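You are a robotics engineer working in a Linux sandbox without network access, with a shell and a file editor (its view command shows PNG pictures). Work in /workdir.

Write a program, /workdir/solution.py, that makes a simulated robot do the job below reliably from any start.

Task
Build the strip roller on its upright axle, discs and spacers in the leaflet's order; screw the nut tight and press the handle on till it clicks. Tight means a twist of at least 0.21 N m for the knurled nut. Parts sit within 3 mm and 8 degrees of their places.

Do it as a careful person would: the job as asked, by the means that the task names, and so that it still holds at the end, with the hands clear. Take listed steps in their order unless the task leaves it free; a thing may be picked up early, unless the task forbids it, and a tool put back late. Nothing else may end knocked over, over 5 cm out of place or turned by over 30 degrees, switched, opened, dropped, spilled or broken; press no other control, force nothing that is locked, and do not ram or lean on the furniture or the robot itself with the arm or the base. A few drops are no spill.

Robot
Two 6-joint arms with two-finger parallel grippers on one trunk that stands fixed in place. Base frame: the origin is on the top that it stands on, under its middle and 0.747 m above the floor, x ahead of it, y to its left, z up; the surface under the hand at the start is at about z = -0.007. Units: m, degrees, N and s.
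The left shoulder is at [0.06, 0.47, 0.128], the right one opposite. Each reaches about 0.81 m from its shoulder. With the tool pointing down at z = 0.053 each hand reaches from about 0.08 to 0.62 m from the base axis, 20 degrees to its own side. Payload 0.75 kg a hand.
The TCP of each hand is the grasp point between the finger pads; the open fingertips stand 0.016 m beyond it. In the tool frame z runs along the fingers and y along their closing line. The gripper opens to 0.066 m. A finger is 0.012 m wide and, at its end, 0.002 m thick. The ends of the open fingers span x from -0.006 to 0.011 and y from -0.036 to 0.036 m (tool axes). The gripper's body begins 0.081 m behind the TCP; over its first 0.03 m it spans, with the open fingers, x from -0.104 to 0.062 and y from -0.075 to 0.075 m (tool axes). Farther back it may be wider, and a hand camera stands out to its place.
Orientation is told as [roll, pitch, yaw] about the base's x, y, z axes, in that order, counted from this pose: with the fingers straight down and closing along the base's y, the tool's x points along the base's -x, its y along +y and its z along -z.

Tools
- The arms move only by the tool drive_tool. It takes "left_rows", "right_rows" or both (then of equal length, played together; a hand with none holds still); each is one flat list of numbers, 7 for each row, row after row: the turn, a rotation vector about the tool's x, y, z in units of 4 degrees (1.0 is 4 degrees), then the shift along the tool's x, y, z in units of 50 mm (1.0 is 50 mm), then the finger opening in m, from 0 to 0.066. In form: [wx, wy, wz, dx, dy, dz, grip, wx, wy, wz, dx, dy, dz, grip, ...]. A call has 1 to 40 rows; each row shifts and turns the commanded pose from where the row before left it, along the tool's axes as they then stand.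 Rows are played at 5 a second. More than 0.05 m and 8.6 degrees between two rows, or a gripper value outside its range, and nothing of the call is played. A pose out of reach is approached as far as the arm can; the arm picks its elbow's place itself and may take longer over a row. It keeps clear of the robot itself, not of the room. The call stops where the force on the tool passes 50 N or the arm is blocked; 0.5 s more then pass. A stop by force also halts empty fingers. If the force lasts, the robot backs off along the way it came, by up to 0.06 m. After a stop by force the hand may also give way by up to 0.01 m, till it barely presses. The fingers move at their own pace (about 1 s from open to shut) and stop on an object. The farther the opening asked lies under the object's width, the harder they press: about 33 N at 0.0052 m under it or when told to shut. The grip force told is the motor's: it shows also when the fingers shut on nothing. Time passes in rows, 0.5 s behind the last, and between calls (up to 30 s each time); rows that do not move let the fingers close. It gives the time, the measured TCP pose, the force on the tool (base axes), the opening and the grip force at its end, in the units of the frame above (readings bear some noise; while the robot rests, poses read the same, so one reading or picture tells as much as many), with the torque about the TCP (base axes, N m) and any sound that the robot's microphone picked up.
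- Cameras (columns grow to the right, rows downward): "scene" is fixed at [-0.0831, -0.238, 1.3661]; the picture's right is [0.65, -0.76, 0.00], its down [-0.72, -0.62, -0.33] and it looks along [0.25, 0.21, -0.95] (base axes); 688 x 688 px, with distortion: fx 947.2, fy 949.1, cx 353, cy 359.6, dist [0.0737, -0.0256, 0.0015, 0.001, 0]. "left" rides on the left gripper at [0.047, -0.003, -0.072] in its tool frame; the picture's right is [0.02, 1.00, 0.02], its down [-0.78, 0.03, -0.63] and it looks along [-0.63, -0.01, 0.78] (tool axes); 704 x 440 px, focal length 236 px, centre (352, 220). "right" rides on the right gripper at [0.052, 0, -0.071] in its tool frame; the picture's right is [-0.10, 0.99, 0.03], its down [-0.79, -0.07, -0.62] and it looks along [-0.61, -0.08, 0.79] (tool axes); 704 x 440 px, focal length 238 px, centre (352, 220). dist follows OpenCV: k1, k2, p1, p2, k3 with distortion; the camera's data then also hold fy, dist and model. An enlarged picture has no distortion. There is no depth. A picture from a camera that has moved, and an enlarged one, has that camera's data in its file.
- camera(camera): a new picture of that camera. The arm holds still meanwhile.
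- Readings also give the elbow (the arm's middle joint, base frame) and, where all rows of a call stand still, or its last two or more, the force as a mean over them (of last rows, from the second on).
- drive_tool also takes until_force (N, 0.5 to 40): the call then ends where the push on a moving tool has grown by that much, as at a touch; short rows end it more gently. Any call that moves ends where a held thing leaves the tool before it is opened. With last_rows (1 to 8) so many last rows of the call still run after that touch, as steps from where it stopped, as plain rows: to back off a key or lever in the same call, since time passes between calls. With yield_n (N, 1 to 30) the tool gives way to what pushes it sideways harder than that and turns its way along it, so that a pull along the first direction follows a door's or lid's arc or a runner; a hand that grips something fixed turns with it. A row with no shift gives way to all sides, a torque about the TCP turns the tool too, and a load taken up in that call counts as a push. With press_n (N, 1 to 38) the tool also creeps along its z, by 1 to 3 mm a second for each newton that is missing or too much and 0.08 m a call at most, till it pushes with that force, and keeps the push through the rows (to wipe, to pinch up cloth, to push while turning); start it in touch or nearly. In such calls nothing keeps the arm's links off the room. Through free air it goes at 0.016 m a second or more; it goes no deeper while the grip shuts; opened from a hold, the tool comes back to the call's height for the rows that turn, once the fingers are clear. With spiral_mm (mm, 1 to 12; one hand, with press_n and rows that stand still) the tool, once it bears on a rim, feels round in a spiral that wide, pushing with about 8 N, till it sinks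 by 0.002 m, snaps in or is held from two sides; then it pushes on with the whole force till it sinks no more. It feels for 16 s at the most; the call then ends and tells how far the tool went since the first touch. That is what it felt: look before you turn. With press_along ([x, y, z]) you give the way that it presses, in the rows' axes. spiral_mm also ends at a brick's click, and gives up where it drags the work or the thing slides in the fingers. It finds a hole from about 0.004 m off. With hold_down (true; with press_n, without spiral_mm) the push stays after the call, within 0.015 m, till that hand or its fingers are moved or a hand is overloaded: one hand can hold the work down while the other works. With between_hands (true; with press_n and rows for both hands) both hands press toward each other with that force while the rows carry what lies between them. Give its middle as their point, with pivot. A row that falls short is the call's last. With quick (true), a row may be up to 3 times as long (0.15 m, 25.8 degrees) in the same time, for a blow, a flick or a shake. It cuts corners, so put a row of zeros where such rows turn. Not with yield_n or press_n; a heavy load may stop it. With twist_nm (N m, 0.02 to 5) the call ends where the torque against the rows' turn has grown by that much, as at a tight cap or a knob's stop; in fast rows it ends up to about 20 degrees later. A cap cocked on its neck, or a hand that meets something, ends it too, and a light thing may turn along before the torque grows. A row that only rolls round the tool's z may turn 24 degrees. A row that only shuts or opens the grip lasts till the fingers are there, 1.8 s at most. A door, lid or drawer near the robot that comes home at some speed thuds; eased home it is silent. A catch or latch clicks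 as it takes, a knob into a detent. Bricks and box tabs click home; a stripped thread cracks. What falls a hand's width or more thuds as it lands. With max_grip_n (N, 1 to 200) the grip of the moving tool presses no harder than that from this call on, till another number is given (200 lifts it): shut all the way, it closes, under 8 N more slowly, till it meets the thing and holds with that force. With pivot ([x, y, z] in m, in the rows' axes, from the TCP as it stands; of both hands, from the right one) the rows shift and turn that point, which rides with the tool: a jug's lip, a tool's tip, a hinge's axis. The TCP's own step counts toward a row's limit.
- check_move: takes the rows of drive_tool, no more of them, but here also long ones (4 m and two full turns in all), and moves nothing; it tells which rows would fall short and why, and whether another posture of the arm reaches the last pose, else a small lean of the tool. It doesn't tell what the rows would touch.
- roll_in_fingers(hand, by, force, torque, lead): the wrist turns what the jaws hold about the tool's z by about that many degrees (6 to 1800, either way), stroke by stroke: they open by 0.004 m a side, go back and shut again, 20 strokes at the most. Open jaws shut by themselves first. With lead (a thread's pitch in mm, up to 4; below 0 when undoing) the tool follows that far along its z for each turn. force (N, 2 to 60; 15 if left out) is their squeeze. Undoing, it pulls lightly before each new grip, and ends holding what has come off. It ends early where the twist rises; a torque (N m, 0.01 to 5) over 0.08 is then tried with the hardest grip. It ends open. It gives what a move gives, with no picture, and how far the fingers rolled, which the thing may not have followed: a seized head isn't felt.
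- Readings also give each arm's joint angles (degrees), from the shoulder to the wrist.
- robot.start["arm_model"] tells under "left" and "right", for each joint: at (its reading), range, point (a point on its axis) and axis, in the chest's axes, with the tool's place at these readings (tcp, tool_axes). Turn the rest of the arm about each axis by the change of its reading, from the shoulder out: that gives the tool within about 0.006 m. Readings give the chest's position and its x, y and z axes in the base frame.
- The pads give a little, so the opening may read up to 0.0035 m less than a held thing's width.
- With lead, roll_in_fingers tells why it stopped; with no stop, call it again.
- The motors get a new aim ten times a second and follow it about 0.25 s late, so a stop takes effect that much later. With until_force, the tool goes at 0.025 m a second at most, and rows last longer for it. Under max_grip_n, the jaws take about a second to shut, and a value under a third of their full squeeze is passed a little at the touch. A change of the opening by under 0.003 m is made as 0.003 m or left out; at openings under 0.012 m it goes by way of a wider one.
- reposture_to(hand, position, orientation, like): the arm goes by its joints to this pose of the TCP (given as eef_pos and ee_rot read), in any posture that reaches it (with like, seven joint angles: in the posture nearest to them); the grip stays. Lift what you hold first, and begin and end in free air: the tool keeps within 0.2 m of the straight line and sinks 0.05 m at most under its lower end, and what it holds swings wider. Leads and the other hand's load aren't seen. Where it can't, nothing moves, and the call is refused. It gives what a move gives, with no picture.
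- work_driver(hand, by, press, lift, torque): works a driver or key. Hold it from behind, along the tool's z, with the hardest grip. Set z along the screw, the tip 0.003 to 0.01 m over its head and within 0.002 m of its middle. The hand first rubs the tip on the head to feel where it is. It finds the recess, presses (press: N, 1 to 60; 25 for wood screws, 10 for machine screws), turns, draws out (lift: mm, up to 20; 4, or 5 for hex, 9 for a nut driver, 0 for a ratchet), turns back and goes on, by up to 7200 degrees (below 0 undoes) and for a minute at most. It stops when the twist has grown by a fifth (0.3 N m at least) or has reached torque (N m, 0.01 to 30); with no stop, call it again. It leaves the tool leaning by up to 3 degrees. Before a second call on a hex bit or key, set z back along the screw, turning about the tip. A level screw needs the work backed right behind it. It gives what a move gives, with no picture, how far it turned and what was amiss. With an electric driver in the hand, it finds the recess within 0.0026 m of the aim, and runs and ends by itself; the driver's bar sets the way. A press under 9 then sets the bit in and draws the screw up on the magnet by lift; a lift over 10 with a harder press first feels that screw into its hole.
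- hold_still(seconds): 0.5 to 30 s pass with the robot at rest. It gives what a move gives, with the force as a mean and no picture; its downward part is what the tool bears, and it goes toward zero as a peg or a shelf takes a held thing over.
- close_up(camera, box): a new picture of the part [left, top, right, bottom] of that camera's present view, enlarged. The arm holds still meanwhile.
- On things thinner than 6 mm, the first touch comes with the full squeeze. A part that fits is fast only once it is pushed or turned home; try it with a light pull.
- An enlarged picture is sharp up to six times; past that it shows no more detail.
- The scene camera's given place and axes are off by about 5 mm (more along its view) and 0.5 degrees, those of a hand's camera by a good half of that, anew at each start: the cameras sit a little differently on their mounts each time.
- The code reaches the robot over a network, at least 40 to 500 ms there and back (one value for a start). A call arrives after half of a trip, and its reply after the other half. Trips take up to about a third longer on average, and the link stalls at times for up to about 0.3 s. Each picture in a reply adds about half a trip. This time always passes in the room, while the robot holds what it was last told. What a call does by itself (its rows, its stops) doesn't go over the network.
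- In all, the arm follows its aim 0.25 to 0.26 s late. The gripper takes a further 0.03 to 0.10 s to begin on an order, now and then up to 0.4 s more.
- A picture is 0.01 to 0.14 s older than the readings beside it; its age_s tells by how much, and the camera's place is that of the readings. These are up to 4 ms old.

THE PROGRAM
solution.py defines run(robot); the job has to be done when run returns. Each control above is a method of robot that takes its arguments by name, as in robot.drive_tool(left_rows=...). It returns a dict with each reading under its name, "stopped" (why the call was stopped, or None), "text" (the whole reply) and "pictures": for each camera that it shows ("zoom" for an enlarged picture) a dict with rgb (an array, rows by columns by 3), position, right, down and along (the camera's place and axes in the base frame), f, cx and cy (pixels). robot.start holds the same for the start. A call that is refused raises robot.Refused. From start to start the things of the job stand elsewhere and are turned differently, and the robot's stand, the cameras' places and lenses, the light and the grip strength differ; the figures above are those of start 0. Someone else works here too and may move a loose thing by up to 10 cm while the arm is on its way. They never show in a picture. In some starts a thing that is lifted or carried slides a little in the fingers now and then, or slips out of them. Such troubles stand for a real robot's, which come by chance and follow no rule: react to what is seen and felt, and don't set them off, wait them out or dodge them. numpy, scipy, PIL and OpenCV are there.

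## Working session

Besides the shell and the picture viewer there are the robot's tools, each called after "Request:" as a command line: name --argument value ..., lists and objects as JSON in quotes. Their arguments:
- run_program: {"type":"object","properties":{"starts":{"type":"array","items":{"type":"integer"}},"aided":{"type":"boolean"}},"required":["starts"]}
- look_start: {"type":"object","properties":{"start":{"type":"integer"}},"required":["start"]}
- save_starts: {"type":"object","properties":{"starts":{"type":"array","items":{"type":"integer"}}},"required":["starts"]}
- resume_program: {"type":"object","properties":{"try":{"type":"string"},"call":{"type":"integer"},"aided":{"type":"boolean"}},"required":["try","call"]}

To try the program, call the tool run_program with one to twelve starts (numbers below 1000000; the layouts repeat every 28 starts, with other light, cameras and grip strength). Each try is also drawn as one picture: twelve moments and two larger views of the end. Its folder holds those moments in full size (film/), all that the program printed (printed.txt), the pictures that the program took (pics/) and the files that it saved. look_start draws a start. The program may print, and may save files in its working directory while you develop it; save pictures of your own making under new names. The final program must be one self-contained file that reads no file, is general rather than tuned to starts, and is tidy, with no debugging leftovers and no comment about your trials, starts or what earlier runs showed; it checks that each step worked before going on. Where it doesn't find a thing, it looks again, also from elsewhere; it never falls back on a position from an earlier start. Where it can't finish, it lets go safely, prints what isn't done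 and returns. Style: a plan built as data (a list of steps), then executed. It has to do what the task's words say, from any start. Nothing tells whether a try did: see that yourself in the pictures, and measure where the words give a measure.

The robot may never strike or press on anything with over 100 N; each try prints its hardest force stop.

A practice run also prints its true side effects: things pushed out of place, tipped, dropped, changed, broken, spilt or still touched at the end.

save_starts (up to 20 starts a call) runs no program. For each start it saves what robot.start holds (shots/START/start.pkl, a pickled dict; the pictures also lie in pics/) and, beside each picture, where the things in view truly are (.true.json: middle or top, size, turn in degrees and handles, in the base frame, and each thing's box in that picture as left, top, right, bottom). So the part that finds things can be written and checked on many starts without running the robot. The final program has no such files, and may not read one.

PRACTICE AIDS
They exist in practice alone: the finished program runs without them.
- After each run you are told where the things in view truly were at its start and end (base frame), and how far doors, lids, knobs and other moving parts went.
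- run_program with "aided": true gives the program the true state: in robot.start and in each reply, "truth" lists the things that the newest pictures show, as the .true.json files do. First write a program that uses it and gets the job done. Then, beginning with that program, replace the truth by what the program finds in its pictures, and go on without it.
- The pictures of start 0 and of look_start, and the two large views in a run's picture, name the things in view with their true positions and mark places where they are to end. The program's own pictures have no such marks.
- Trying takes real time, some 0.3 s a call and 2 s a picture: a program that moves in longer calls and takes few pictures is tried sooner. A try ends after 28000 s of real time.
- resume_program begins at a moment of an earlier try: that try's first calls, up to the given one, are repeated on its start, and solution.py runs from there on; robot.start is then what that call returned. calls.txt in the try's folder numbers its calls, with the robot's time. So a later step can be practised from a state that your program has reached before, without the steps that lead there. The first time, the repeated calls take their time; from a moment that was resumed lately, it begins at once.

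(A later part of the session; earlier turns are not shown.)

```bash
cd /workdir && cat src/p3_map.py src/p4_room.py
```

```text
# ----------------------------------------------------------------------------- map and calibration

KIT = {"disc": 7, "narrow spacer": 4, "wide spacer": 2, "collar": 2, "nut": 1, "handle": 1}
LOOK_ALIKES = ["narrow spacer", "nut"]
USUAL_PLACES = [(kind, kind == "disc") for kind in KIT if kind != "handle"]


@dataclass(eq=False)
class Part:
    """A part at rest in one place; once it moves it becomes a new one."""
    kind: str
    p: np.ndarray
    R: np.ndarray = field(default_factory=lambda: np.eye(3))
    on_peg: bool = False
    there: bool = True
    hues: list = field(default_factory=list)

    @property
    def upright(self):
        return self.R[2, 2] > 0.7

    @property
    def hue(self):
        return np.percentile(self.hues, 30)

    def points(self, scale):
        return scale * SHAPES[self.kind].surface @ self.R.T + self.p


class Map:
    """The parts on the table and the cameras' errors, adjusted together to all sightings."""

    def __init__(self, carriers):
        self.carriers = carriers
        self.parts, self.sightings = [], {}
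        self.table, self.scale, self.scale_doubt = -0.005, 1.0, 0.1

    def loose(self, kind=None):
        return [part for part in self.parts if part.there and kind in (None, part.kind)]

    def rest_height(self, kind, on_peg=False):
        return self.table + self.scale * (SHAPES[kind].height / 2 + PEG_SEAT * on_peg)

    def times_seen(self, part):
        return sum(key[1] is part for key in self.sightings)

    def measure(self, view, kind, guess, reach):
        """Where an upright part lies by its outline alone, or None if it is not there."""
        if not view.sees(guess) or view.pixel_size(guess) > 0.2 * SHAPES[kind].radius:
            return None
        ray = unit(guess - view.c)
        side = unit(np.cross(ray, Z + 1e-3 * X))
        depth = norm(guess - view.c) * self.scale_doubt + reach
        shifts = [2 * reach * side, 2 * reach * np.cross(ray, side), depth * ray]
        p, _, support = fit_part([view], kind, self.scale, guess, np.eye(3), reach, shifts)
        if support > 0.72 and abs((p - guess) @ ray) < 1.5 * depth and has_colour(view, kind, self.scale, p):
            return p
        return None

    def record(self, view, part, p, kind=None):
        v, blur, shape = view.local(p), view.pixel_size(p), SHAPES[kind or part.kind]
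        doubts = (np.hypot(0.25 * blur, 0.00025) / norm(v),
                  np.hypot(0.5 * blur + 1500 * blur ** 2, 0.00005 + shape.ripple) / shape.radius)
        self.sightings[view.key, part] = (view.carrier, np.r_[view.reading, v / (self.scale * shape.radius), doubts])
        part.hues.append(np.median(yellowness(face_tones(view, part.kind, self.scale, p))))

    def resight(self, view, reach=0.004):
        """Records every known part that the picture shows where it is expected."""
        for part in self.loose():
            new = part.upright and (view.key, part) not in self.sightings
            p = self.measure(view, part.kind, part.p, reach) if new else None
            if p is not None:
                self.record(view, part, p)

    def lock_on(self, view, doubt, least):
        """Records known parts in a picture from a camera that is not calibrated yet."""
        parts = [part for part in self.loose() if part.kind != "collar" and part.upright]
        marks = [(part.p + 0.004 * Z, "orange", 7e-5) if part.kind == "disc"
                 else (part.p, SHAPES[part.kind].colour, 6e-4) for part in parts]
        pairs = align_to_blobs(view, marks, doubt)
        for k, ray in pairs.items() if len(pairs) >= least else ():
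            guess = view.c + ray * norm(marks[k][0] - view.c) + parts[k].p - marks[k][0]
            p = self.measure(view, parts[k].kind, guess, 0.004)
            if p is not None:
                self.record(view, parts[k], p)

    def discover(self, view, places=USUAL_PLACES):
        """Finds upright parts, given as (kind, on a peg), anywhere in a picture."""
        scales = [self.scale] if self.scale_doubt < 0.05 else [0.95, 1.0, 1.05]
        wanted = [(kind, s, self.rest_height(kind, peg) + SHAPES[kind].height / 2)
                  for kind, peg in places for s in (scales if peg else [self.scale])]
        found = []
        for kind, s, guess, _ in sorted(ring_candidates(view, wanted), key=lambda c: -c[3]):
            steep = unit(view.c - guess)[2] > 0.4
            if not steep or any(norm(guess - part.p) < 0.02 for part in found) or not has_colour(view, kind, s, guess):
                continue
            peg = guess[2] > self.rest_height(kind) + PEG_SEAT / 2
            if kind == "disc" and peg != has_peg(view, guess):
                continue
            p = self.measure(view, kind, guess, 0.002)
            if p is None:
                continue
            place = view.on_plane(view.project(p), self.rest_height(kind, peg))
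            known = [part for part in self.loose() if norm(part.p - place) < 0.015
                     and (part.kind == kind or {part.kind, kind} == set(LOOK_ALIKES))]
            part = known[0] if known else Part(kind, place, on_peg=peg)
            if not known:
                self.parts.append(part)
            self.record(view, part, p, kind)
            found.append(part)
        return found

    def sort_out(self):
        """Drops false finds beyond the kit's numbers, and tells the nut from the narrow spacers."""
        for kinds in (["disc"], ["wide spacer"], ["collar"], LOOK_ALIKES):
            parts = sorted((part for part in self.parts if part.kind in kinds), key=self.times_seen, reverse=True)
            for k, part in enumerate(parts):
                if k >= sum(KIT[kind] for kind in kinds) or self.times_seen(part) < 3:
                    self.parts.remove(part)
        alike = sorted((part for part in self.parts if part.kind in LOOK_ALIKES), key=lambda part: part.hue)
        for part in alike:
            part.kind = "narrow spacer"
        if len(alike) > 1 and alike[-1].hue > alike[-2].hue + 0.1 or len(alike) == sum(map(KIT.get, LOOK_ALIKES)):
            alike[-1].kind = "nut"

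    def adjust(self):
        """Solves for the cameras' errors, the table's height, the kit's size and the places."""
        parts = [part for part in self.parts if self.times_seen(part)]
        if not parts:
            return
        index = {part: k for k, part in enumerate(parts)}
        lifts = np.array([SHAPES[part.kind].height / 2 + PEG_SEAT * part.on_peg for part in parts])
        radii = np.array([[SHAPES[part.kind].radius] for part in parts])
        groups = []
        for carrier in self.carriers:
            own = [(index[part], row) for (_, part), (c, row) in self.sightings.items()
                   if c is carrier and part in index]
            if own:
                groups.append((carrier, *map(np.array, zip(*own))))
        cuts = np.cumsum([len(c.spread) for c in self.carriers])
        spread = np.concatenate([c.spread for c in self.carriers] + [[0.01, 0.05], np.full(2 * len(parts), 0.05)])
        prior = np.concatenate([c.prior for c in self.carriers] + [[-0.005, 1.0]] + [part.p[:2] for part in parts])

        def misses(x):
            *errors, rest = np.split(prior + x * spread, cuts)
            for carrier, values in zip(self.carriers, errors):
                carrier.errors = values
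            self.table, self.scale = rest[:2]
            places = np.c_[rest[2:].reshape(-1, 2), self.table + self.scale * lifts]
            out = []
            for carrier, which, rows in groups:
                c, C = carrier.camera_pose(rows[:, :6])
                v, seen = ((places[which] - c)[:, None] @ C)[:, 0], rows[:, 6:9] * self.scale * radii[which]
                out.append(np.c_[(unit(v) - unit(seen)) / rows[:, 9:10], np.log(norm(v) / norm(seen)) / rows[:, 10]])
            return np.vstack(out), places

        x = np.concatenate([c.errors for c in self.carriers] + [[self.table, self.scale], prior[cuts[-1] + 2:]])
        x = (x - prior) / spread
        for _ in range(12):
            miss = misses(x)[0]
            J = np.array([(misses(x + 1e-4 * d)[0] - miss).ravel() for d in np.eye(len(x))]).T * 1e4
            usual = np.concatenate([np.full(len(m), max(2.0, np.median(norm(m))))
                                    for m in np.split(miss, np.cumsum([len(g[1]) for g in groups])[:-1])])
            w = np.repeat(1 / (1 + (norm(miss) / usual) ** 2), 4)
            step = np.linalg.solve(J.T * w @ J + np.eye(len(x)), -J.T @ (w * miss.ravel()) - x)
            x = x + step
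            if np.abs(step).max() < 0.005:
                break
        self.misses, places = misses(x)
        for part, p in zip(parts, places):
            part.p = p


def has_peg(view, p):
    spots = np.vstack([circle(0.002, z, 8) for z in (0.002, 0.005)]) + p
    return colour_mask(view.sample(view.project(spots)) * 1.5, "orange").mean() > 0.4



# ----------------------------------------------------------------------------- the rest of the table

def stereo_points(view, others):
    """Edge points of a picture, placed in depth by matching them in pictures taken beside it."""
    slope = np.abs(np.gradient(view.tones[..., 0], axis=1))
    keep = (slope > 0.016) & (slope >= cv2.dilate(slope, np.ones((3, 5))))
    pixels = np.argwhere(keep & ~ndimage.binary_dilation(view.fingers, iterations=3))[:, ::-1]
    pixels = pixels[::len(pixels) // 4000 + 1]
    patches = pixels[:, None] + np.mgrid[-3:4, -2:3:2].reshape(2, -1).T
    rays = view.rays(patches).astype(np.float32)
    depths = 1 / np.linspace(1 / 0.14, 1 / 0.9, 130)

    def shades(picture, u):
        values = picture.sample(u)[..., 0]
        return values - 0.8 * values.mean(axis=1, keepdims=True)

    own = shades(view, patches)
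    cost = np.array([np.max([norm(shades(other, other.project(view.c + depth * rays)) - own) for other in others], axis=0)
                     for depth in depths]) / norm(own - own.mean(axis=1, keepdims=True))
    best = cost.argmin(axis=0)
    rival = np.where(np.abs(np.arange(len(depths))[:, None] - best) > 3, cost, np.inf).min(axis=0)
    return (view.c + depths[best, None] * view.rays(pixels))[cost.min(axis=0) < 0.75 * np.minimum(rival, 1)]


def point_cloud(sweeps):
    """Surface points on which the pictures of more than one place agree."""
    sets = [stereo_points(b, [a, c]) for sweep in sweeps for a, b, c in zip(sweep, sweep[1:], sweep[2:])]
    points = np.vstack(sets)
    points = points[sum(cKDTree(own).query(points)[0] < 0.008 for own in sets) >= 2]
    return points[cKDTree(points).query(points, k=5)[0][:, -1] < 0.025]


def warm_map(views, height, cell=0.002):
    """For each spot of a level plane, the share of the pictures that show it in a warm colour."""
    grid = lattice([*TABLE_LOW, height], [*TABLE_HIGH, height], cell)[:, :, 0]
    warm, seen = np.zeros((2, *grid.shape[:2]), np.float32)
    for view in views:
        sees = view.sees(grid)
        warm += sees & colour_mask(view.sample(view.project(grid)) * 1.2, "orange")
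        seen += sees
    return grid, warm / np.maximum(seen, 1)


def find_rectangles(grid, share, depth, width, yaws, count):
    """The places and turns at which a filled rectangle matches the map best, with their scores."""
    cell = grid[1, 0, 0] - grid[0, 0, 0]
    half = int(np.hypot(depth, width) / 2 / cell) + 6
    offsets = np.dstack([*np.mgrid[-half:half + 1, -half:half + 1] * cell])
    best, turn = np.zeros((2, *share.shape))
    for yaw in yaws:
        outside = np.max(np.abs(offsets @ about(2, yaw)[:2, :2]) - [depth / 2, width / 2], axis=-1)
        inner, outer = np.clip(-outside / cell, 0, 1), np.clip(outside / cell, 0, 1) * (outside < 0.008)
        score = cv2.filter2D(share ** 2, -1, inner / inner.sum() - outer / outer.sum())
        best, turn = np.maximum(score, best), np.where(score > best, yaw, turn)
    peaks = sorted(map(tuple, np.argwhere((best == cv2.dilate(best, np.ones((25, 25)))) & (best > 0.1))),
                   key=lambda k: -best[k])
    return [(grid[k].copy(), turn[k], best[k]) for k in peaks[:count]]


def lying(yaw):
    """The axes of a part that lies on its side, its z pointing along the heading yaw."""
    return about(2, yaw) @ about(1, np.pi / 2)


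def fit_lying(views, kind, scale, p, R, reach, rise=0.001):
    return fit_part(views, kind, scale, p, R, reach, np.diag([0.01, 0.01, rise]), [0.3 * Z])


def find_handles(views, scale, table):
    """Places where the handle may lie, the likeliest first."""
    shape = SHAPES["handle"]
    grid, share = warm_map(views, table + scale * shape.radius)
    found = []
    for p, yaw, score in find_rectangles(grid, share, scale * shape.height, 2 * scale * shape.radius,
                                         np.arange(0, 180, 6) * DEG, 8):
        near = sorted((view for view in views if view.sees(p)), key=lambda view: view.pixel_size(p))[:5]
        if near:
            p, R, support = fit_lying(near, "handle", scale, p, lying(yaw), 0.004)
            found.append((support + 0.3 * score, p, R))
    return [(p, R) for score, p, R in sorted(found, key=lambda item: -item[0]) if score > 0.65]


def bore_darkness(view, scale, end, R):
    """How much darker the middle of one of the handle's ends is than the face around it."""
    face, inside = (view.sample(view.project(end + scale * np.vstack([circle(r, 0, 24) for r in radii]) @ R.T))[:, 0]
                    for radii in ((0.0075, 0.009), (0.001, 0.0025, 0.0035)))
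    return np.median(face) - np.percentile(inside, 25)


def changed_areas(view, earlier, height):
    """The areas of a level plane in which a picture differs from an earlier one, each as points."""
    change = view.tones - earlier.tones
    changed = norm(cv2.GaussianBlur(change - np.median(change, axis=(0, 1)), (0, 0), 1.5)) > 0.08
    labels, count = ndimage.label(cv2.blur(changed.astype(np.float32), (31, 31))[::4, ::4] > 0.3)
    return [view.on_plane(4 * np.argwhere(labels == k + 1)[:, ::-1], height) for k in range(count)]


STAND_PLATE = np.array([0.080, 0.124, 0.008])
STAND_BLOCK = np.array([0.068, 0.076, 0.052])


@dataclass
class Leaflet:
    """The leaflet's plane: its lower left corner, its axes as the reader sees them, and its width."""
    corner: np.ndarray
    right: np.ndarray
    up: np.ndarray
    width: float

    def at(self, u, v):
        """Points of the page, in units of its width."""
        return self.corner + self.width * (np.multiply.outer(u, self.right) + np.multiply.outer(v, self.up))


def find_leaflet(cloud, stand, table):
    """The leaning page nearest to the stand."""
    points = cloud[(cloud[:, 2] > table + 0.03) & (norm((cloud - stand)[:, :2]) > 0.08)]
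    near = points[norm((points - stand)[:, :2]) < 0.38]
    if len(near) < 100:
        raise Trouble("the leaflet is not to be seen")
    a, b, c = near[np.random.default_rng(0).integers(len(near), size=(3, 400))]
    normals = unit(np.cross(b - a, c - a))
    close = np.abs(normals @ near.T - np.sum(normals * a, axis=1)[:, None]) < 0.005
    page = near[close[np.argmax(close.sum(axis=1) * (norm(normals) > 0.5))]]
    middle = page.mean(axis=0)
    normal = np.linalg.svd(page - middle, full_matrices=False)[2][2]
    normal *= np.sign(normal @ (stand - middle))
    right = unit(np.cross(Z, normal))
    up = np.cross(normal, right)
    along = np.sort((points[np.abs((points - middle) @ normal) < 0.007] - middle) @ right)
    along = max(np.split(along, np.nonzero(np.diff(along) > 0.045)[0] + 1), key=len)
    left_edge, right_edge = np.percentile(along, [0.7, 99.3])
    return Leaflet(middle + left_edge * right + (table - middle[2]) / up[2] * up, right, up, right_edge - left_edge)


PAGE_HEIGHT = 0.73
SPACER_ICONS = [(0.713, 0.625), (0.95, 0.625), (0.24, 0.42), (0.477, 0.42), (0.713, 0.42), (0.95, 0.42)]


def read_spacers(leaflet, views):
    """The spacers of the leaflet's frames 3 to 8, each None if its icon cannot be made out."""
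    across, upward = np.meshgrid(np.linspace(-0.05, 0.05, 30), np.linspace(-0.04, 0.04, 24))
    spacers = []
    for u, v in SPACER_ICONS:
        patch = leaflet.at(u + across, v + upward)
        tones = [1.3 * view.sample(view.project(patch)) for view in views if view.sees(patch).all()]
        votes = {kind: sum(0.04 < colour_mask(t, SHAPES[kind].colour).mean() < 0.4 for t in tones)
                 for kind in ("narrow spacer", "wide spacer")}
        spacers.append(max(votes, key=votes.get) if max(votes.values()) > 2 * min(votes.values()) else None)
    return spacers


FLANGE_HEIGHT, SHAFT_LENGTH, THREAD_LENGTH = 0.079, 0.146, 0.032
FLANGE_RADIUS, SHAFT_RADIUS, THREAD_RADIUS = 0.015, 0.005, 0.0038


class Axle:
    """The line from the middle of the axle's flange to its tip, and the parts stacked on it."""

    def __init__(self, stand, yaw, scale):
        self.stand, self.yaw, self.scale = stand, yaw, scale
        self.length = scale * (SHAFT_LENGTH + THREAD_LENGTH)
        self.foot = stand + scale * FLANGE_HEIGHT * Z
        self.tip = self.foot + self.length * Z
        self.stack = []
        self.gap = 0.0  # how far the topmost part stands above its seat

    @property
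    def up(self):
        return unit(self.tip - self.foot)

    @property
    def axes(self):
        return swing(Z, self.up) @ about(2, self.yaw)

    @property
    def levels(self):
        """The heights over the flange at which the parts meet."""
        levels = np.cumsum([0.0] + [self.scale * SHAPES[kind].height for kind in self.stack])
        return np.r_[levels[:-1], levels[-1] + self.gap]

    @property
    def top(self):
        return self.foot + self.levels[-1] * self.up

    def fit(self, views, reach):
        """Moves the line sideways to where the pictures show it; gives the share of edges found."""
        shoulder, filled = self.scale * SHAFT_LENGTH, self.levels[-1]
        rods = [(self.scale * SHAFT_RADIUS, filled + 0.004, shoulder - 0.004),
                (self.scale * THREAD_RADIUS, max(shoulder, filled) + 0.004, self.length - 0.004)]

        def placed(points, x):
            share = points[:, 2:] / self.length
            foot, tip = self.foot + np.r_[x[:2] + x[2:4], 0], self.tip + np.r_[x[:2], 0]
            return points * [1, 1, 0] * (1 + x[4]) + foot * (1 - share) + tip * share

        def model(view, x):
            side, pieces = unit(np.cross(self.tip - view.c, Z)), []
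            for k, (radius, low, high) in itertools.product((-1, 1), rods):
                if high > low + 0.005:
                    line = box_points(low * Z, high * Z, 0.001) + k * radius * side
                    pieces.append((line, segment(view, *placed(line[[0, -1]], x), len(line))[1]))
            body, normals = map(np.vstack, zip(*pieces))
            keep = view.sees(placed(body, x)) | (body[:, 2] > shoulder)
            return lambda y: placed(body[keep], y), normals[keep]

        x, support = fit_edges(views, model, [reach, reach] + [0.0003 if self.stack else 0.002] * 2 + [0.03], reach)
        if support > 0.5:
            self.foot, self.tip = placed(np.outer([0, self.length], Z), x)
        return support

    def points(self):
        """Points on the axle and on what it carries."""
        rods = [(self.scale * SHAFT_RADIUS, 0.0, self.length), (0.018, -0.025, 0.0)]
        rods += [(self.scale * SHAPES[kind].radius * (1.3 if SHAPES[kind].square else 1.0), low, high)
                 for kind, low, high in zip(self.stack, self.levels, self.levels[1:])]
        return np.vstack([circle(radius, 0.0, int(900 * radius) + 2) + self.foot + height * self.up
                          for radius, low, high in rods for height in lattice([low], [high], 0.006)])

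    def stand_points(self):
        boxes = [box_points(size * [-0.5, -0.5, 0], size * [0.5, 0.5, 1], 0.006) for size in (STAND_PLATE, STAND_BLOCK)]
        return np.vstack(boxes) @ about(2, self.yaw).T + self.stand
```

```bash
cd /workdir && cat src/p5_motion.py src/p6_job.py
```

```text
# ----------------------------------------------------------------------------- moving a hand

SAG = np.radians([0, 1.5, 2.1, 1.8, 2.1, 0])  # how far each joint hangs, per metre of lever
FRICTION = np.radians([0.3, 0.54, 0.42, 0.18, 0.12, 0.28])  # how far each joint trails its aim
STIFFNESS = np.array([200, 195, 210, 85, 85, 20])  # of each joint, in N m per radian


class Hand(Arm):
    """Drives one arm through joint angles, making up for its sag and friction."""

    def __init__(self, robot, name):
        super().__init__(name, robot.start)
        self.robot, self.opening, self.load, self.heard_click = robot, OPEN, None, False
        self.lead = np.zeros(6)  # how far the aim is ahead of each joint, sag aside
        self.note(robot.start)

    def note(self, reply):
        p, R = self.read_pose(reply)
        self.reading = np.r_[p, rotvec(R)]
        self.width = reply[self.name + "_width"]
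        self.force = np.array(reply[self.name + "_contact_force"])
        self.torque = np.array(reply[self.name + "_wrist_torque"])
        self.heard_click |= bool(re.search("heard.*(click|snap)", reply["text"]))

    @property
    def q(self):
        return self.joints_at(self.reading)

    @property
    def pose(self):
        return self.forward(self.q)

    def allows(self, q):
        """Whether joint angles are within range, with neither elbow nor wrist quite straight."""
        margin = 3 * DEG + np.abs(self.errors[:6])
        inside = np.all((q > self.limits[0] + margin) & (q < self.limits[1] - margin), axis=-1)
        return inside & (q[..., 2] > 34 * DEG) & (q[..., 4] > 15 * DEG) & (np.abs(q[..., 3]) < 140 * DEG)

    def posture(self, bearing, radius, height, lean, roll=0.0, tilt=0.0):
        """Joint angles for a pose given from the shoulder; bearings count toward the other arm."""
        yaw = -self.side * np.asarray(bearing)
        p = self.shoulder * [1, 1, 0] + heading(yaw) * np.asarray(radius)[..., None] + np.multiply.outer(height, Z)
        R = about(2, yaw) @ about(0, self.side * tilt) @ about(1, -lean) @ about(2, self.side * roll) @ DOWN
        return self.inverse(p, R)

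    def levers(self, q):
        """How the TCP moves with each joint."""
        q = np.asarray(q)[..., None, :]
        return (self.forward(q + 1e-5 * np.eye(6))[0] - self.forward(q)[0]) / 1e-5

    def sag(self, q):
        return -SAG * self.levers(q)[..., 2]

    def play(self, rows, **options):
        """Plays rows, and tells whether a force or twist asked for in the options ended them."""
        for first in range(0, len(rows), 40):
            flat = np.c_[rows, np.full(len(rows), self.opening)][first:first + 40].ravel().tolist()
            reply = self.robot.drive_tool(**{self.name + "_rows": flat}, **options)
            self.note(reply)
            if reply["stopped"]:
                # A stop at a touch keeps the aim on its line; any other makes the measured pose the aim.
                self.lead = self.sag(self.q) * ("until_force" not in options)
                if "until_force" in options or "twist_nm" in options:
                    return True
                raise Trouble(f"the {self.name} hand was stopped: {reply['stopped']}")
        return False

    def follow(self, path, speed=1.0, touching=False, **options):
        """Moves through joint angles. While touching, the aim is kept however far the arm trails."""
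        path = np.vstack([self.q, path])
        if path[1:, 2].min() < 20 * DEG or np.abs(np.diff(path, axis=0)).max() > 60 * DEG:
            raise Trouble(f"a pose is out of the {self.name} hand's reach")
        lengths = self.rows_through(path)
        lengths = np.max([norm(lengths[:, :3]) / 1.5, norm(lengths[:, 3:]) / 0.65,
                          np.abs(np.diff(path, axis=0)).max(axis=1) / (7 * DEG)], axis=0) / speed
        along = np.r_[0, np.cumsum(lengths + 1e-9)]
        k = np.arange(int(along[-1]) + 3 if along[-1] > 0.2 else 1) + 0.5
        paces = np.r_[0, np.cumsum(np.minimum(np.minimum(k, k[::-1]) / 2, 1))]
        path = np.array([np.interp(paces / paces[-1] * along[-1], along, joint) for joint in path.T]).T
        leads = [self.lead]
        for step in np.diff(path, axis=0):
            leads.append(np.clip(leads[-1] + 15 * step, -FRICTION, FRICTION))
        aims = path - self.sag(path) + leads
        before = self.force, self.torque  #DBG
        if self.play(self.rows_through(aims), **options):
            return True
        moved(self.name, path, aims, self.q, before, (self.force, self.torque), touching, self.errors.copy())  #DBG
        self.lead = aims[-1] + self.sag(self.q) - self.q
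        if not touching:
            gone = np.abs(self.q - path[0]) > 0.07 * DEG
            self.lead = np.where(gone, leads[-1], np.clip(self.lead, -FRICTION, FRICTION))
            if norm(self.forward(self.q)[0] - self.forward(path[-1])[0]) > 0.03:
                raise Trouble(f"the {self.name} hand did not get where it was sent")
        return False

    def lead_by(self, lead):
        """Eases the aim over to a given distance from where the joints stand."""
        count = int(np.abs(lead - self.lead).sum() / (3 * DEG)) + 2
        aims = self.q - self.sag(self.q) + np.linspace(self.lead, lead, count)
        self.play(self.rows_through(aims))
        self.lead = aims[-1] + self.sag(self.q) - self.q

    def push(self, p, R, force):
        """Leans on what the tool touches at this pose, with about this force."""
        self.lead_by(self.inverse(p, R) - self.q + self.levers(self.q) @ force / STIFFNESS)

    def relax(self):
        if np.any(np.abs(self.lead[:3]) > FRICTION[:3] + 0.2 * DEG):
            self.lead_by(np.zeros(6))

    def rows_through(self, path):
        p, R = self.as_read(path)
        back = np.swapaxes(R[:-1], 1, 2)
        return np.c_[rotvec(back @ R[1:]) / (4 * DEG), apply(back, np.diff(p, axis=0)) / 0.05]

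    def move(self, p, R, speed=0.4, **options):
        """Moves the tool on a straight line."""
        start, turn = self.pose
        share = np.linspace(0, 1, 21)[1:, None]
        path = self.inverse(start + share * (p - start), rot(share * rotvec(R @ turn.T)) @ turn)
        return self.follow(path, speed, **options)

    def settle(self, p, R, tolerance):
        """Moves to a pose in free air, and again till it is within tolerance along x, y and z."""
        for _ in range(8):
            if norm((self.pose[0] - p) / tolerance) < 1 and norm(rotvec(self.pose[1] @ R.T)) < 0.8 * DEG:
                break
            self.move(p, R)

    def grip(self, opening, force=200):
        self.opening = opening
        self.play(np.zeros((2, 6)), max_grip_n=force)

    def has_in_view(self, points):
        """Whether the camera sees points, given in tool axes, past the fingers and what they hold."""
        c, C = self.true_mount()

        def project(p):
            v = (p - c) @ C
            return v[..., :2] / np.maximum(v[..., 2:], 1e-3)

        seen = np.all(np.abs(project(points)) < [1.3, 0.85], axis=-1)
        for body in [self.load.points()] + [(FINGER_WEDGE + self.width / 2 * Y) * [1, side, 1] for side in (-1, 1)]:
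            sides = ConvexHull(project(body)).equations
            seen &= np.max(project(points) @ sides[:, :2].T + sides[:, 2], axis=-1) > 0.06
        return seen

    def look(self, points=None):
        """A new picture. It also tells the hand's pose more exactly than a move's reply does."""
        view = take_picture(self.robot, self, self.reading, points)
        self.reading = view.reading
        return view


def take_picture(robot, carrier, reading, points=None):
    """A new picture, enlarged to just hold the points if any are given."""
    if points is None:
        return View(carrier, robot.camera(camera=carrier.name)["pictures"][carrier.name])
    whole = View(carrier, robot.start["pictures"][carrier.name])
    whole.reading = reading
    pixels = np.clip(whole.update().project(points), 0, whole.size)
    size = whole.size * np.clip(np.max(np.ptp(pixels, axis=0) / whole.size), 1 / 6, 1)
    low = np.clip((pixels.min(axis=0) + pixels.max(axis=0) - size) / 2, 0, whole.size - size)
    box = [int(round(edge)) for edge in (*low, *(low + size))]
    return View(carrier, robot.close_up(camera=carrier.name, box=box)["pictures"]["zoom"])


def around(point, radius):
    return point + radius * unit(box_points([-1] * 3, [1] * 3, 1))


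# ----------------------------------------------------------------------------- keeping clear

def hand_spheres(width):
    """Spheres (x, y, z, radius) that cover the gripper, in tool axes."""
    back = np.array([0, 0.007, 0.016, 0.028, 0.043, 0.062, 0.082])
    radius = 0.005 + 0.23 * back
    fingers = [np.c_[np.full(7, 0.003), side * (width / 2 + radius - 0.002), 0.012 - back, radius] for side in (-1, 1)]
    rail = [[x, y, -0.098, 0.022] for x in (-0.015, 0.012) for y in np.linspace(-0.058, 0.058, 5)]
    cameras = [[-0.083, 0, -0.108, 0.029], [-0.05, 0, -0.115, 0.018], [0.054, 0, -0.08, 0.015]]
    return np.vstack(fingers + [rail, cameras, [[0, 0, z, 0.04] for z in (-0.135, -0.17, -0.2)]])


class Obstacles:
    """Points on everything that a hand has to keep clear of, above the table."""

    AMPLE = 0.035

    def __init__(self, points, table):
        self.tree, self.table = cKDTree(points, compact_nodes=False, balanced_tree=False), table

    def distance(self, points, limit=0.08):
        return np.minimum(self.tree.query(points, distance_upper_bound=limit)[0], limit)

    def gaps(self, hand, q, fine=False, width=None):
        """The least gap around hand, load and forearm, for each row of joint angles.

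        In fine work the fingers may come down to the table, and their gaps count threefold.
        """
        spheres = hand_spheres(max(hand.width, hand.opening) if width is None else width)
        if hand.load is not None and not fine:
            spheres = np.vstack([spheres, np.insert(hand.load.points(), 3, 0.002, axis=1)])
        elbow, wrist, p, R = hand.links(q)
        forearm = wrist[:, None] + np.linspace(0.15, 1, 6)[:, None] * (elbow - wrist)[:, None]
        centres = np.concatenate([p[:, None] + spheres[:, :3] @ np.swapaxes(R, 1, 2), forearm], axis=1)
        radii = np.r_[spheres[:, 3], np.full(6, 0.04)]
        exact = fine & (radii < 0.012)
        gaps = np.minimum(self.distance(centres), np.where(exact, 1.0, centres[..., 2] - self.table)) - radii
        upper = (elbow - hand.shoulder)[:, None]
        offsets = centres[:, :-6] - hand.shoulder
        share = np.clip(np.sum(offsets * upper, axis=-1, keepdims=True) / norm(UPPER_ARM) ** 2, 0, 1)
        gaps[:, :-6] = np.minimum(gaps[:, :-6], norm(offsets - share * upper) - 0.05 - radii[:-6])
        return np.minimum(np.min(gaps * np.where(exact, 3, 1), axis=1), self.AMPLE)

    def clearance(self, hand, q, **options):
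        """The gaps for joint angles of any leading shape; -1 where the arm cannot be."""
        valid = hand.allows(q)
        least = np.full(valid.shape, -1.0)
        least[valid] = self.gaps(hand, q[valid], **options)
        return least

    def route(self, hand, goal, rooms):
        """Joint angles that lead to the goal with the first of the given amounts of room that there is."""
        ends = np.array([hand.q, goal])
        p, R = hand.forward(ends)
        inward = unit((hand.shoulder - p) * [1, 1, 0])
        near = [hand.inverse(p + up * Z - back * R[..., 2] + home * inward, R)
                for up in (0, 0.05, 0.12, 0.22) for back in (0, 0.06) for home in (0, 0.08)][1:]
        rng = np.random.default_rng(0)
        bearings = np.sort(-hand.side * ends[:, 0]) + [-0.3, 0.3]
        far = hand.posture(*rng.uniform([bearings[0], 0.2, 0.12, 0], [bearings[1], 0.55, 0.44, 1.1], (160, 4)).T)
        far[:, 5] = rng.choice([*ends[:, 5], ends[:, 5].mean(), 0], len(far))
        nodes = np.vstack(near + [far])
        nodes = np.vstack([ends, nodes[self.clearance(hand, nodes) > 0.012]])
        at_ends = self.gaps(hand, ends)

        def passable(a, b, room):
            path = np.linspace(a, b, int(np.abs(b - a).max() / (1.5 * DEG)) + 3)
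            away = norm(hand.forward(path)[0][:, None] - p) + 0.03 * norm(path[:, None] - ends)
            needed = np.minimum(np.min(at_ends + 0.15 * away, axis=1) - 0.004, room)
            return np.all((self.gaps(hand, path) >= needed) | (away[:, 0] < 0.015))

        for room in rooms:
            lengths = norm((nodes[:, None] - nodes) * [1, 1, 1, 0.4, 0.4, 0.2]) + 0.05
            for _ in range(300):
                before = dijkstra(lengths, indices=0, return_predecessors=True)[1]
                if before[1] < 0:
                    break
                stops = [1]
                while stops[0] != 0:
                    stops.insert(0, before[stops[0]])
                blocked = [(a, b) for a, b in zip(stops, stops[1:]) if not passable(nodes[a], nodes[b], room)]
                if not blocked:
                    return np.vstack([np.linspace(nodes[a], nodes[b], 40) for a, b in zip(stops, stops[1:])])
                for a, b in blocked:
                    lengths[a, b] = lengths[b, a] = 0
        raise NoWay(f"there is no free way for the {hand.name} hand")


# ----------------------------------------------------------------------------- getting to know the table

PARK = (-5 * DEG, 0.27, 0.35, 0.0)
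SWEEPS = [[(bearing * DEG, 0.28, 0.35, -2 * DEG) for bearing in range(-10, 96, 15)],
          [(bearing * DEG, 0.31, 0.38, 22 * DEG) for bearing in range(88, -12, -14)]]
TWISTED = [(30 * DEG, 0.30, 0.35, -5 * DEG, -50 * DEG, -25 * DEG), (70 * DEG, 0.30, 0.35, 0.0, 70 * DEG, 25 * DEG)]
FAR_ROUND, CLOSE_BY = (0.03, 0.02, 0.01), (0.01,)  # the room that a hand tries to keep on its way


class Workplace:
    """The two hands, what they know of the table, and how they get about and look at things."""

    def __init__(self, robot):
        self.robot = robot
        self.scene = SceneCamera(robot.start)
        self.hands = [Hand(robot, name) for name in ("left", "right")]
        self.map = Map([self.scene] + self.hands)
        self.rng = np.random.default_rng(0)
        self.fixtures = self.axle = self.leaflet = self.active = None
        self.views, self.overview = [], []

    def obstacles(self, without=None, axle=True):
        points = [self.fixtures] + [part.points(self.map.scale) for part in self.map.loose() if part is not without]
        return Obstacles(np.vstack(points + [self.axle.points()] * axle), self.map.table)

    def travel(self, hand, goal, rooms=FAR_ROUND):
        """Takes a hand to given joint angles, after parking the other one."""
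        if self.active not in (None, hand):
            self.park()
        self.active = hand
        hand.follow(self.obstacles().route(hand, goal, rooms), speed=0.7 if hand.load else 1.0)

    def park(self):
        if self.active is not None:
            self.travel(self.active, self.active.posture(*PARK))
            self.active = None

    def scene_views(self):
        size = np.array(self.robot.start["pictures"]["scene"]["rgb"].shape[1::-1])
        corners = [np.array([i, j]) * 0.31 for i in range(3) for j in range(3)]
        boxes = [np.r_[size * corner, size * (corner + 0.38)].astype(int).tolist() for corner in corners]
        return [View(self.scene, self.robot.close_up(camera="scene", box=box)["pictures"]["zoom"]) for box in boxes]

    def survey(self):
        """Looks the table over from above everything on it, and maps what is there."""
        def visit(hand, postures, look=True):
            for posture in postures:
                hand.follow(np.linspace(hand.q, hand.posture(*posture), 40))
                yield hand.look() if look else None

        for hand in self.hands:
            list(visit(hand, [(-hand.side * hand.q[0], *PARK[1:]), PARK], look=False))
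        self.overview = self.scene_views()
        own, sweeps = {self.scene: self.overview}, []
        for hand in self.hands:
            sweeps += [list(visit(hand, postures)) for postures in SWEEPS]
            own[hand] = sweeps[-2] + sweeps[-1] + list(visit(hand, TWISTED + [PARK]))
        for carrier, views in own.items():
            carrier.white = white_of(views)
            self.views += views
        self.calibrate(own)
        self.find_fixtures(sweeps)
        for hand in self.hands:
            self.calibrate_closely(hand)
        for view in self.views:
            view.update()
        self.find_fixtures(sweeps)

    def calibrate(self, own):
        for view in own[self.scene]:
            self.map.discover(view)
        self.map.adjust()
        for hand in self.hands:
            shift, support = camera_shift(hand, own[hand])
            if support > 0.5:
                hand.prior[-3:], hand.errors[-3:], hand.spread[-3:] = shift, shift, 0.0004
            for doubt, least in ((5 * DEG, 4), (1.5 * DEG, 3)):
                for view in own[hand]:
                    self.map.lock_on(view.update(), doubt, least)
                self.map.adjust()
            self.map.scale_doubt = 0.04
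            for view in own[hand]:
                self.map.discover(view.update())
            self.map.adjust()
        self.map.sort_out()
        for view in self.views:
            self.map.resight(view.update())
        self.map.adjust()
        for view in self.views:
            view.update()

    def calibrate_closely(self, hand):
        """Looks at the parts from near by, in postures that differ as much as they can."""
        parts = [part for part in self.map.loose() if norm(part.p - hand.shoulder) < 0.68]
        used = [hand.q]

        def novelty(sight, q):
            return np.where(sight[:, 2] < -0.55, norm((q[:, None] - used) * [1, 1, 1, 1, 1, 0.5]).min(axis=1), -np.inf)

        for k, part in enumerate(self.rng.permutation(parts * 3)):
            if len(used) <= 12 and self.go_to_see([hand], part.p, (0.22, 0.16)[k % 2], novelty, 0.05):
                view = hand.look()
                for reach in (0.004, 0.008) if len(used) < 6 else (0.003,):
                    self.map.resight(view, reach)
                if len(used) % 2 == 0:
                    self.map.resight(hand.look(around(part.p, 0.04)))
                    self.map.adjust()
                used.append(hand.q)
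        say('calibrated', hand.name, len(used), np.percentile(norm(self.map.misses[:, :3]), [50, 90, 99]), round(self.map.scale, 3), self.map.table * 1e3)  #DBG

    def find_fixtures(self, sweeps):
        """Finds the stand, the handle and the leaflet, and notes all that is to stay where it is."""
        table, scale = self.map.table, self.map.scale
        stands = find_rectangles(*warm_map(self.views, table + STAND_PLATE[2]), *STAND_PLATE[:2],
                                 np.arange(-90, 90, 1.5) * DEG, 1)
        if not stands or stands[0][2] < 0.4:
            raise Trouble("the axle's stand is not to be seen")
        self.axle = Axle(np.r_[stands[0][0][:2], table], stands[0][1], scale)
        self.map.parts = [part for part in self.map.parts if part.kind != "handle"]
        self.map.parts += [Part("handle", p, R) for p, R in find_handles(self.views, scale, table)[:1]]
        cloud = point_cloud(sweeps)
        self.leaflet = find_leaflet(cloud, self.axle.stand, table)
        foreign = (cloud[:, 2] > table - 0.008) & (cloud[:, 2] < 0.3)
        foreign &= cKDTree(self.axle.stand_points()[:, :2]).query(cloud[:, :2])[0] > 0.012
        for part in self.map.parts:
            foreign &= cKDTree(part.points(scale)).query(cloud)[0] > 0.016
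        columns = [np.c_[cloud[foreign, :2], np.maximum(cloud[foreign, 2] - drop, table)] for drop in np.arange(0, 0.3, 0.01)]
        page = self.leaflet.at(*box_points([-0.01, 0], [1.01, PAGE_HEIGHT], 0.02).T)
        pegs = [part.p + circle(0.005, z, 5) for part in self.map.parts if part.on_peg for z in (-0.005, 0.004, 0.012)]
        self.fixtures = np.vstack([np.unique(np.round(np.vstack(columns) / 0.005), axis=0) * 0.005,
                                   page, self.axle.stand_points(), *pegs, self.body_points()])

    def body_points(self):
        """Points on the robot's trunk, which leans backward, and on the arms' bases."""
        points = [circle(0.06 if z < 0.07 else 0.04, z, 24) - 0.15 * z * X for z in np.arange(0, 0.6, 0.015)]
        for hand in self.hands:
            base = [box_points([-0.2, -0.11, 0.015], [0.11, 0.11, 0.015], 0.008)]
            base += [circle(0.08, z) for z in np.arange(0.03, 0.18, 0.015)]
            points.append(np.vstack(base) + hand.shoulder * [1, 1, 0])
        return np.vstack(points)

    def go_to_see(self, hands, target, distance, merit, size=0.03):
        """Takes a hand to where its camera sees the target best; gives that hand, or None.

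        merit rates lines of sight and joint angles; nothing may block the line beyond size from the target.
        """
        obstacles, choices = self.obstacles(), []
        for hand in hands:
            ahead = bearing_of(target - hand.shoulder)
            yaw, lean, tilt = self.rng.uniform([ahead - 2.8, -0.6, -0.5], [ahead + 2.8, 1.1, 0.5], (600, 3)).T
            R = about(2, yaw) @ about(0, tilt) @ attitude(0.0, lean)
            camera = hand.true_mount()[0]
            sight = R @ unit(TIP + 0.015 * X - camera)
            q = hand.inverse(target - distance * sight - R @ camera, R)
            line = target - sight[:, None] * np.linspace(size, distance, 12)[:, None]
            good = (obstacles.clearance(hand, q, width=OPEN) > 0.025) & (obstacles.distance(line).min(axis=1) > 0.008)
            scores = np.where(good, merit(sight, q) + 0.1 * (hand is self.active), -np.inf)
            choices += [(scores[k], hand, q[k]) for k in np.argsort(-scores)[:3] if np.isfinite(scores[k])]
        for _, hand, q in sorted(choices, key=lambda choice: -choice[0]):
            hand.opening = hand.opening if hand.load else OPEN
            with contextlib.suppress(NoWay):
                self.travel(hand, q)
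                return hand
            say('no way', hand.name, hand.q / DEG, q / DEG, hand.errors[:6] / DEG, obstacles.gaps(hand, np.array([hand.q, q])) * 1e3)  #DBG
        return None

    def read_leaflet(self):
        """The spacers in the leaflet's order."""
        facing = np.cross(self.leaflet.up, self.leaflet.right)
        for icon in SPACER_ICONS:
            spacers = read_spacers(self.leaflet, self.views)
            if all(spacers.count(kind) == KIT.get(kind) for kind in spacers):
                save(self, "s0")  #DBG
                self.views = []
                return spacers
            hand = self.go_to_see(self.hands, self.leaflet.at(*icon), 0.25, lambda sight, _: sight @ facing)
            self.views += [hand.look()] if hand else []
        raise Trouble("the leaflet cannot be read")
```

```bash
cd /workdir && cat src/p7_handling.py
```

```text
# ----------------------------------------------------------------------------- finding stray parts

RESTING = np.array([np.eye(3)] + [lying(yaw) for yaw in np.arange(0, 180, 10) * DEG])
TILTED = np.array([about(2, yaw) @ about(1, tilt) for tilt in np.arange(15, 76, 15) * DEG
                   for yaw in np.linspace(0, 2 * np.pi, int(24 * np.sin(tilt)), endpoint=False)])


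class Searching(Workplace):
    """Finds parts that have been moved or have fallen."""

    def unclaimed(self, places):
        """Those of the places that are on the table and that no known part takes up."""
        taken = np.vstack([self.axle.points()] + [part.points(self.map.scale) for part in self.map.loose()])
        return places[on_table(places) & (cKDTree(taken[:, :2]).query(places[:, :2])[0] > 0.008)]

    def search(self, kind, last_seen=None):
        """Looks for a part where the table has changed, where it was last seen, and then all over."""
        self.park()
        height, hints = self.map.rest_height(kind), []
        for view, earlier in zip(self.scene_views(), self.overview):
            snap('scene', view)  #DBG
            for area in map(self.unclaimed, changed_areas(view, earlier, height)):
                hints += seek_part([view], kind, self.map.scale, area, RESTING) if len(area) else []
        say('search', kind, [(p * 1e3, round(float(score), 2)) for p, _, score in sorted(hints, key=lambda hint: -hint[2])[:6]])  #DBG
        spots = [p for p, _, score in sorted(hints, key=lambda hint: -hint[2])[:6] if score > 0.4]
        last_seen = np.r_[(self.axle.stand if last_seen is None else last_seen)[:2], height]
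        spots.insert(min(len(spots), 1), last_seen)
        spots += sorted(box_points([0.1, -0.4, height], [0.55, 0.5, height], 0.115), key=lambda p: norm(p - last_seen))
        for k, spot in enumerate(spots):
            if all(norm(spot - other) > 0.03 for other in spots[:k]) and self.inspect(kind, spot):
                return
        raise Trouble(f"a {kind} is nowhere to be seen")

    def inspect(self, kind, spot):
        """Looks closely for a part near a spot, and puts it on the map if two pictures agree on it."""
        scale = self.map.scale
        hand = self.go_to_see(self.hands, spot, 0.22, lambda sight, _: -sight[:, 2], 0.07)
        level = self.unclaimed(spot + box_points([-0.06, -0.06, 0], [0.06, 0.06, 0], 0.0025))
        if not hand or not len(level):
            return False
        views = [hand.look(around(spot, 0.085))]
        places = np.vstack([level + rise * Z for rise in (0, 0.01, 0.02, STAND_BLOCK[2])])
        (p, R, score), = seek_part(views, kind, scale, places, RESTING)
        snap('seek', views[0], kind=kind, p=p, R=R, scale=scale); say('  seek', spot * 1e3, p * 1e3, score)  #DBG
        ray = unit(p - views[0].c)
        if score < 0.45 or not self.go_to_see([hand], p, 0.16, lambda sight, _: -np.abs(sight @ ray - 0.75), 0.04):
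            return False
        views.append(hand.look(around(p, 0.06)))
        places = p + box_points([-0.0025, -0.0025, -0.04], [0.0025, 0.0025, 0.06], 0.0025) @ swing(Z, ray).T
        fits = [fit_part(views, kind, scale, p, R, 0.003, turns=0.3 * R.T[:2])
                for p, R, _ in seek_part(views, kind, scale, places, np.vstack([RESTING, TILTED]), 6)]
        p, R, support = max(fits, key=lambda fit: fit[2])
        for view in views: snap('found', view, kind=kind, p=p, R=R, scale=scale)  #DBG
        say('  found', p * 1e3, R[:, 2] * 100, support)  #DBG
        if support < 0.68 or R[2, 2] > 0.9 and kind != "handle" and not has_colour(views[0], kind, scale, p, R):
            return False
        on_peg = kind == "disc" and abs(p[2] - self.map.rest_height(kind, True)) < 0.003 and has_peg(views[0], p)
        self.map.parts.append(Part(kind, p, R, on_peg))
        return True


# ----------------------------------------------------------------------------- picking and placing

LEANS = np.arange(-35, 46, 5) * DEG
BEST_LEAN = 35 * DEG
ALL_ROUND = np.arange(0, 360, 10) * DEG
QUARTERS = np.arange(0, 360, 90) * DEG
LEAST_MERIT = 0.002


@dataclass
class Load:
    """A part's pose in the axes of the tool that holds it."""
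    kind: str
    scale: float
    p: np.ndarray
    R: np.ndarray

    def points(self):
        return self.scale * SHAPES[self.kind].surface @ self.R.T + self.p

    def tool_pose(self, p, R):
        """Where the tool stands when the part has this pose."""
        return p - R @ self.R.T @ self.p, R @ self.R.T

    def part_pose(self, p, R):
        """Where the part is when the tool has this pose."""
        return p + R @ self.p, R @ self.R


@dataclass
class Grasp:
    hand: Hand
    part: Part
    yaw: float
    lean: float
    merit: float


def hover(p, R):
    return p - 0.03 * R[..., 2] + 0.04 * Z, R


def strain(q):
    """A small cost, comparable with metres of clearance, for stretched or twisted postures."""
    stretch = np.maximum(60 * DEG - q[..., 2], 0) + np.maximum(35 * DEG - q[..., 4], 0)
    return 0.012 * stretch + 0.001 * q[..., 3] ** 2 + 0.0002 * q[..., 5] ** 2


def merit_of(hand, q, obstacles, width):
    """The worst of the room less the strain along the first axis of an array of joint angles."""
    return np.min(np.minimum(obstacles.clearance(hand, q, fine=True, width=width), 0.02) - strain(q), axis=0)


def grasp_headings(part):
    """The headings from which a part can be taken, in groups that give the same hold on it."""
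    if abs(part.R[2, 2]) < 0.99:
        return bearing_of(part.R[:, 2]) + QUARTERS[::2, None]
    return [bearing_of(part.R[:, 0]) + QUARTERS if SHAPES[part.kind].square else ALL_ROUND]


class Handling(Searching):
    """Picks parts up, keeps track of them in the hand, and sets them down."""

    def __init__(self, robot):
        super().__init__(robot)
        self.tried = []
        self.lost = []

    def opening_for(self, kind):
        return min(OPEN, 2 * self.map.scale * SHAPES[kind].radius + 0.018)

    def half_height(self, kind):
        return self.map.scale * SHAPES[kind].height / 2

    def grasp_pose(self, part, yaw, lean):
        """The tool's pose with the pads on a part and the fingertips just off what it rests on."""
        floor = part.p[2] - 0.009 if part.on_peg else max(part.points(self.map.scale)[:, 2].min(), self.map.table)
        height = max(part.p[2] - floor, 0.008)
        depth = min((height - 0.0015 - 0.0045 * abs(np.sin(lean))) / np.cos(lean), 0.011)
        R = attitude(yaw, lean)
        return np.r_[part.p[:2], floor + height] - R @ (TIP + 0.003 * X - depth * Z), R

    def load_of(self, part, p, R):
        """A part's pose in a tool at this pose. Of a ring, the face toward the wrist counts as its top."""
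        axes = R.T @ part.R
        flip = axes[2, 2] > 0 and not SHAPES[part.kind].square
        return Load(part.kind, self.map.scale, R.T @ (part.p - p) * [1, 0, 1], axes @ FLIP if flip else axes)

    def best_turn(self, hand, load, target, obstacles):
        """Of the axes that a held part may have at its target, the easiest for the arm, and their merit."""
        places, turns = target
        merits = merit_of(hand, hand.inverse(*load.tool_pose(places[:, None], turns)), obstacles,
                          self.opening_for(load.kind))
        return turns[merits.argmax()], merits.max()

    def best_grasp(self, parts, target):
        """The way to take one of the parts that leaves the most room, both there and at its target.

        Parts near the axle come first, as the growing stack leaves less and less room for them.
        """
        best = Grasp(None, None, 0.0, 0.0, -0.5)
        for part in sorted(parts, key=lambda part: norm(part.p - self.axle.stand)):
            if best.merit > (7 if part.on_peg else 3) * LEAST_MERIT:
                break
            obstacles = self.obstacles(without=part)
            for lean, hand, yaws in itertools.product(LEANS[::-1], self.hands, grasp_headings(part)):
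                cost = 0.01 * abs(lean - BEST_LEAN) * part.upright + 0.001 * (hand is not self.active)
                p, R = self.grasp_pose(part, yaws, lean)
                merits = merit_of(hand, hand.inverse(np.linspace(p, hover(p, R)[0], 3), R), obstacles,
                                  self.opening_for(part.kind)) - cost
                for old in self.tried:
                    merits -= 0.003 * (norm(old.part.p - part.p) < 0.01) * (np.abs(wrap(yaws - old.yaw)) < 0.5)
                k = merits.argmax()
                if merits[k] > best.merit:
                    there = self.best_turn(hand, self.load_of(part, p[k], R[k]), target, obstacles)[1] - cost
                    if there > best.merit:
                        best = Grasp(hand, part, yaws[k], lean, min(merits[k], there))
        return best

    def check_place(self, hand, part):
        """Looks at a loose part, updates its place, and gives the picture."""
        shape, scale = SHAPES[part.kind], self.map.scale
        view = hand.look(around(part.p, np.hypot(shape.radius, shape.height / 2) + 0.014))
        freedom = np.diag([0.003, 0.003, 0.0002]), [] if part.upright and not shape.square else [0.1 * Z]
        fits = [fit_part([view], part.kind, scale, part.p, part.R, 0.004, *freedom)]
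        if fits[0][2] < 0.8:
            places = part.p + box_points([-0.012, -0.012, 0], [0.012, 0.012, 0], 0.0015)
            fits += [fit_part([view], part.kind, scale, p, R, 0.002, *freedom)
                     for p, R, _ in seek_part([view], part.kind, scale, places, about(2, [-0.15, 0, 0.15]) @ part.R)]
        p, R, support = max(fits, key=lambda fit: fit[2])
        snap('place', view, kind=part.kind, p=p, R=R, scale=scale); say('  place', (p - part.p) * 1e3, support)  #DBG
        if support < 0.55:
            part.there = False
            self.lost.append((part.kind, part.p))
            raise Trouble(f"the {part.kind} is no longer where it was")
        part.p, part.R = p, R
        return view

    def descend(self, hand, p, R):
        """From hovering, brings the open fingers down around a part."""
        hand.move(p + 0.014 * Z, R)
        hand.settle(p + 0.012 * Z, R, [0.002, 0.002, 0.005])
        hand.move(p + 0.003 * Z, R)
        hand.settle(p, R, [0.0012, 0.0012, 0.0008])

    def pick(self, grasp):
        hand, part = grasp.hand, grasp.part
        say('pick', part.kind, part.p * 1e3, hand.name, grasp.yaw / DEG, grasp.lean / DEG, grasp.merit * 1e3)  #DBG
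        self.tried.append(grasp)
        hand.opening = self.opening_for(part.kind)
        self.travel(hand, hand.inverse(*hover(*self.grasp_pose(part, grasp.yaw, grasp.lean))))
        self.check_place(hand, part)
        p, R = self.grasp_pose(part, grasp.yaw, grasp.lean)
        self.descend(hand, p, R)
        self.check_place(hand, part)
        say('  at', (hand.pose[0] - p) * 1e3, hand.force)  #DBG
        if norm(self.grasp_pose(part, grasp.yaw, grasp.lean)[0] - hand.pose[0]) > 0.004:
            raise Trouble(f"the fingers did not get around the {part.kind}")
        load = self.load_of(part, *hand.pose)
        hand.grip(0.0)
        hand.load, part.there = load, False
        hand.move(p + 0.025 * Z, R, speed=0.15)
        hand.move(*hover(p, R))
        self.check_load(hand)

    def feel_load(self, hand):
        """Whether the fingers still hold their part; if not, it is noted as lost."""
        load = hand.load
        if load and hand.width < load.scale * SHAPES[load.kind].radius:
            self.lost.append((load.kind, hand.pose[0]))
            hand.load = None
        return hand.load is not None

    def check_load(self, hand):
        """Looks at the part in the hand, and updates its pose there."""
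        load = hand.load
        if not self.feel_load(hand):
            raise Trouble(f"the {load.kind} is not in the hand")
        tcp, axes = hand.pose
        view = hand.look((load.points() + 0.008 * unit(load.points() - load.p)) @ axes.T + tcp)
        tcp, axes = hand.pose
        p, R = load.part_pose(tcp, axes)
        freedom = (axes * [0.002, 0.0005, 0.002]).T, [0.2 * axes[:, 1], 0.03 * np.cross(axes[:, 1], R[:, 2])]
        fits = [fit_part([view], load.kind, load.scale, p, R, 0.003, *freedom)]
        if fits[0][2] < 0.78:
            places = p + box_points([-0.012, 0, -0.012], [0.012, 0, 0.012], 0.002) @ axes.T
            turns = rot(np.outer(np.arange(-48, 49, 8) * DEG, axes[:, 1])) @ R
            fits += [fit_part([view], load.kind, load.scale, *pose, 0.002, *freedom)
                     for *pose, _ in seek_part([view], load.kind, load.scale, places, turns, 4)]
        before = p, R  #DBG
        p, R, support = max(fits, key=lambda fit: fit[2] + 0.05 * (fit is fits[0]))
        snap('load', view, kind=load.kind, p=p, R=R, scale=load.scale)  #DBG
        say('  load', (p - before[0]) @ axes * 1e3, rotvec(R @ before[1].T) @ axes / DEG, support, hand.width * 1e3)  #DBG
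        if support > 0.5:
            load.p, load.R = axes.T @ (p - tcp), axes.T @ R

    def free_spots(self, kind):
        """Poses in which a part can rest on the table with room around it, those between the arms first."""
        spots = box_points([0.16, -0.25, self.map.table], [0.46, 0.3, self.map.table], 0.02)
        room = self.obstacles().distance(spots + 0.01 * Z)
        scores = 3 * room - np.max([norm(spots - hand.shoulder) for hand in self.hands], axis=0)
        for _ in range(6):
            spot = spots[np.argmax(np.where(room > 0.05, scores, -np.inf))]
            scores[norm(spots - spot) < 0.07] = -np.inf
            if SHAPES[kind].square:
                for yaw in ALL_ROUND[::3]:
                    yield Part(kind, spot + self.map.scale * SHAPES[kind].radius * Z, lying(yaw))
            else:
                yield Part(kind, spot + self.half_height(kind) * Z)

    @staticmethod
    def table_target(part):
        yaws = QUARTERS if SHAPES[part.kind].square else ALL_ROUND
        return part.p + np.outer([0, 0.05], Z), part.R @ about(2, yaws)

    def set_down(self, hand, spots):
        """Sets the held part down in the first of the poses that the hand can reach."""
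        obstacles = self.obstacles()
        for part in spots:
            turn, merit = self.best_turn(hand, hand.load, self.table_target(part), obstacles)
            if merit > 0:
                break
        else:
            raise Trouble(f"there is no room to set the {hand.load.kind} down")
        say('set down', part.kind, part.p * 1e3, merit * 1e3)  #DBG
        self.travel(hand, hand.inverse(*hand.load.tool_pose(part.p + 0.05 * Z, turn)))
        self.check_load(hand)
        self.descend(hand, *hand.load.tool_pose(part.p + 0.001 * Z, turn))
        hand.grip(self.opening_for(part.kind))
        hand.load = None
        self.map.parts.append(part)
        hand.move(*hover(*hand.pose))
```

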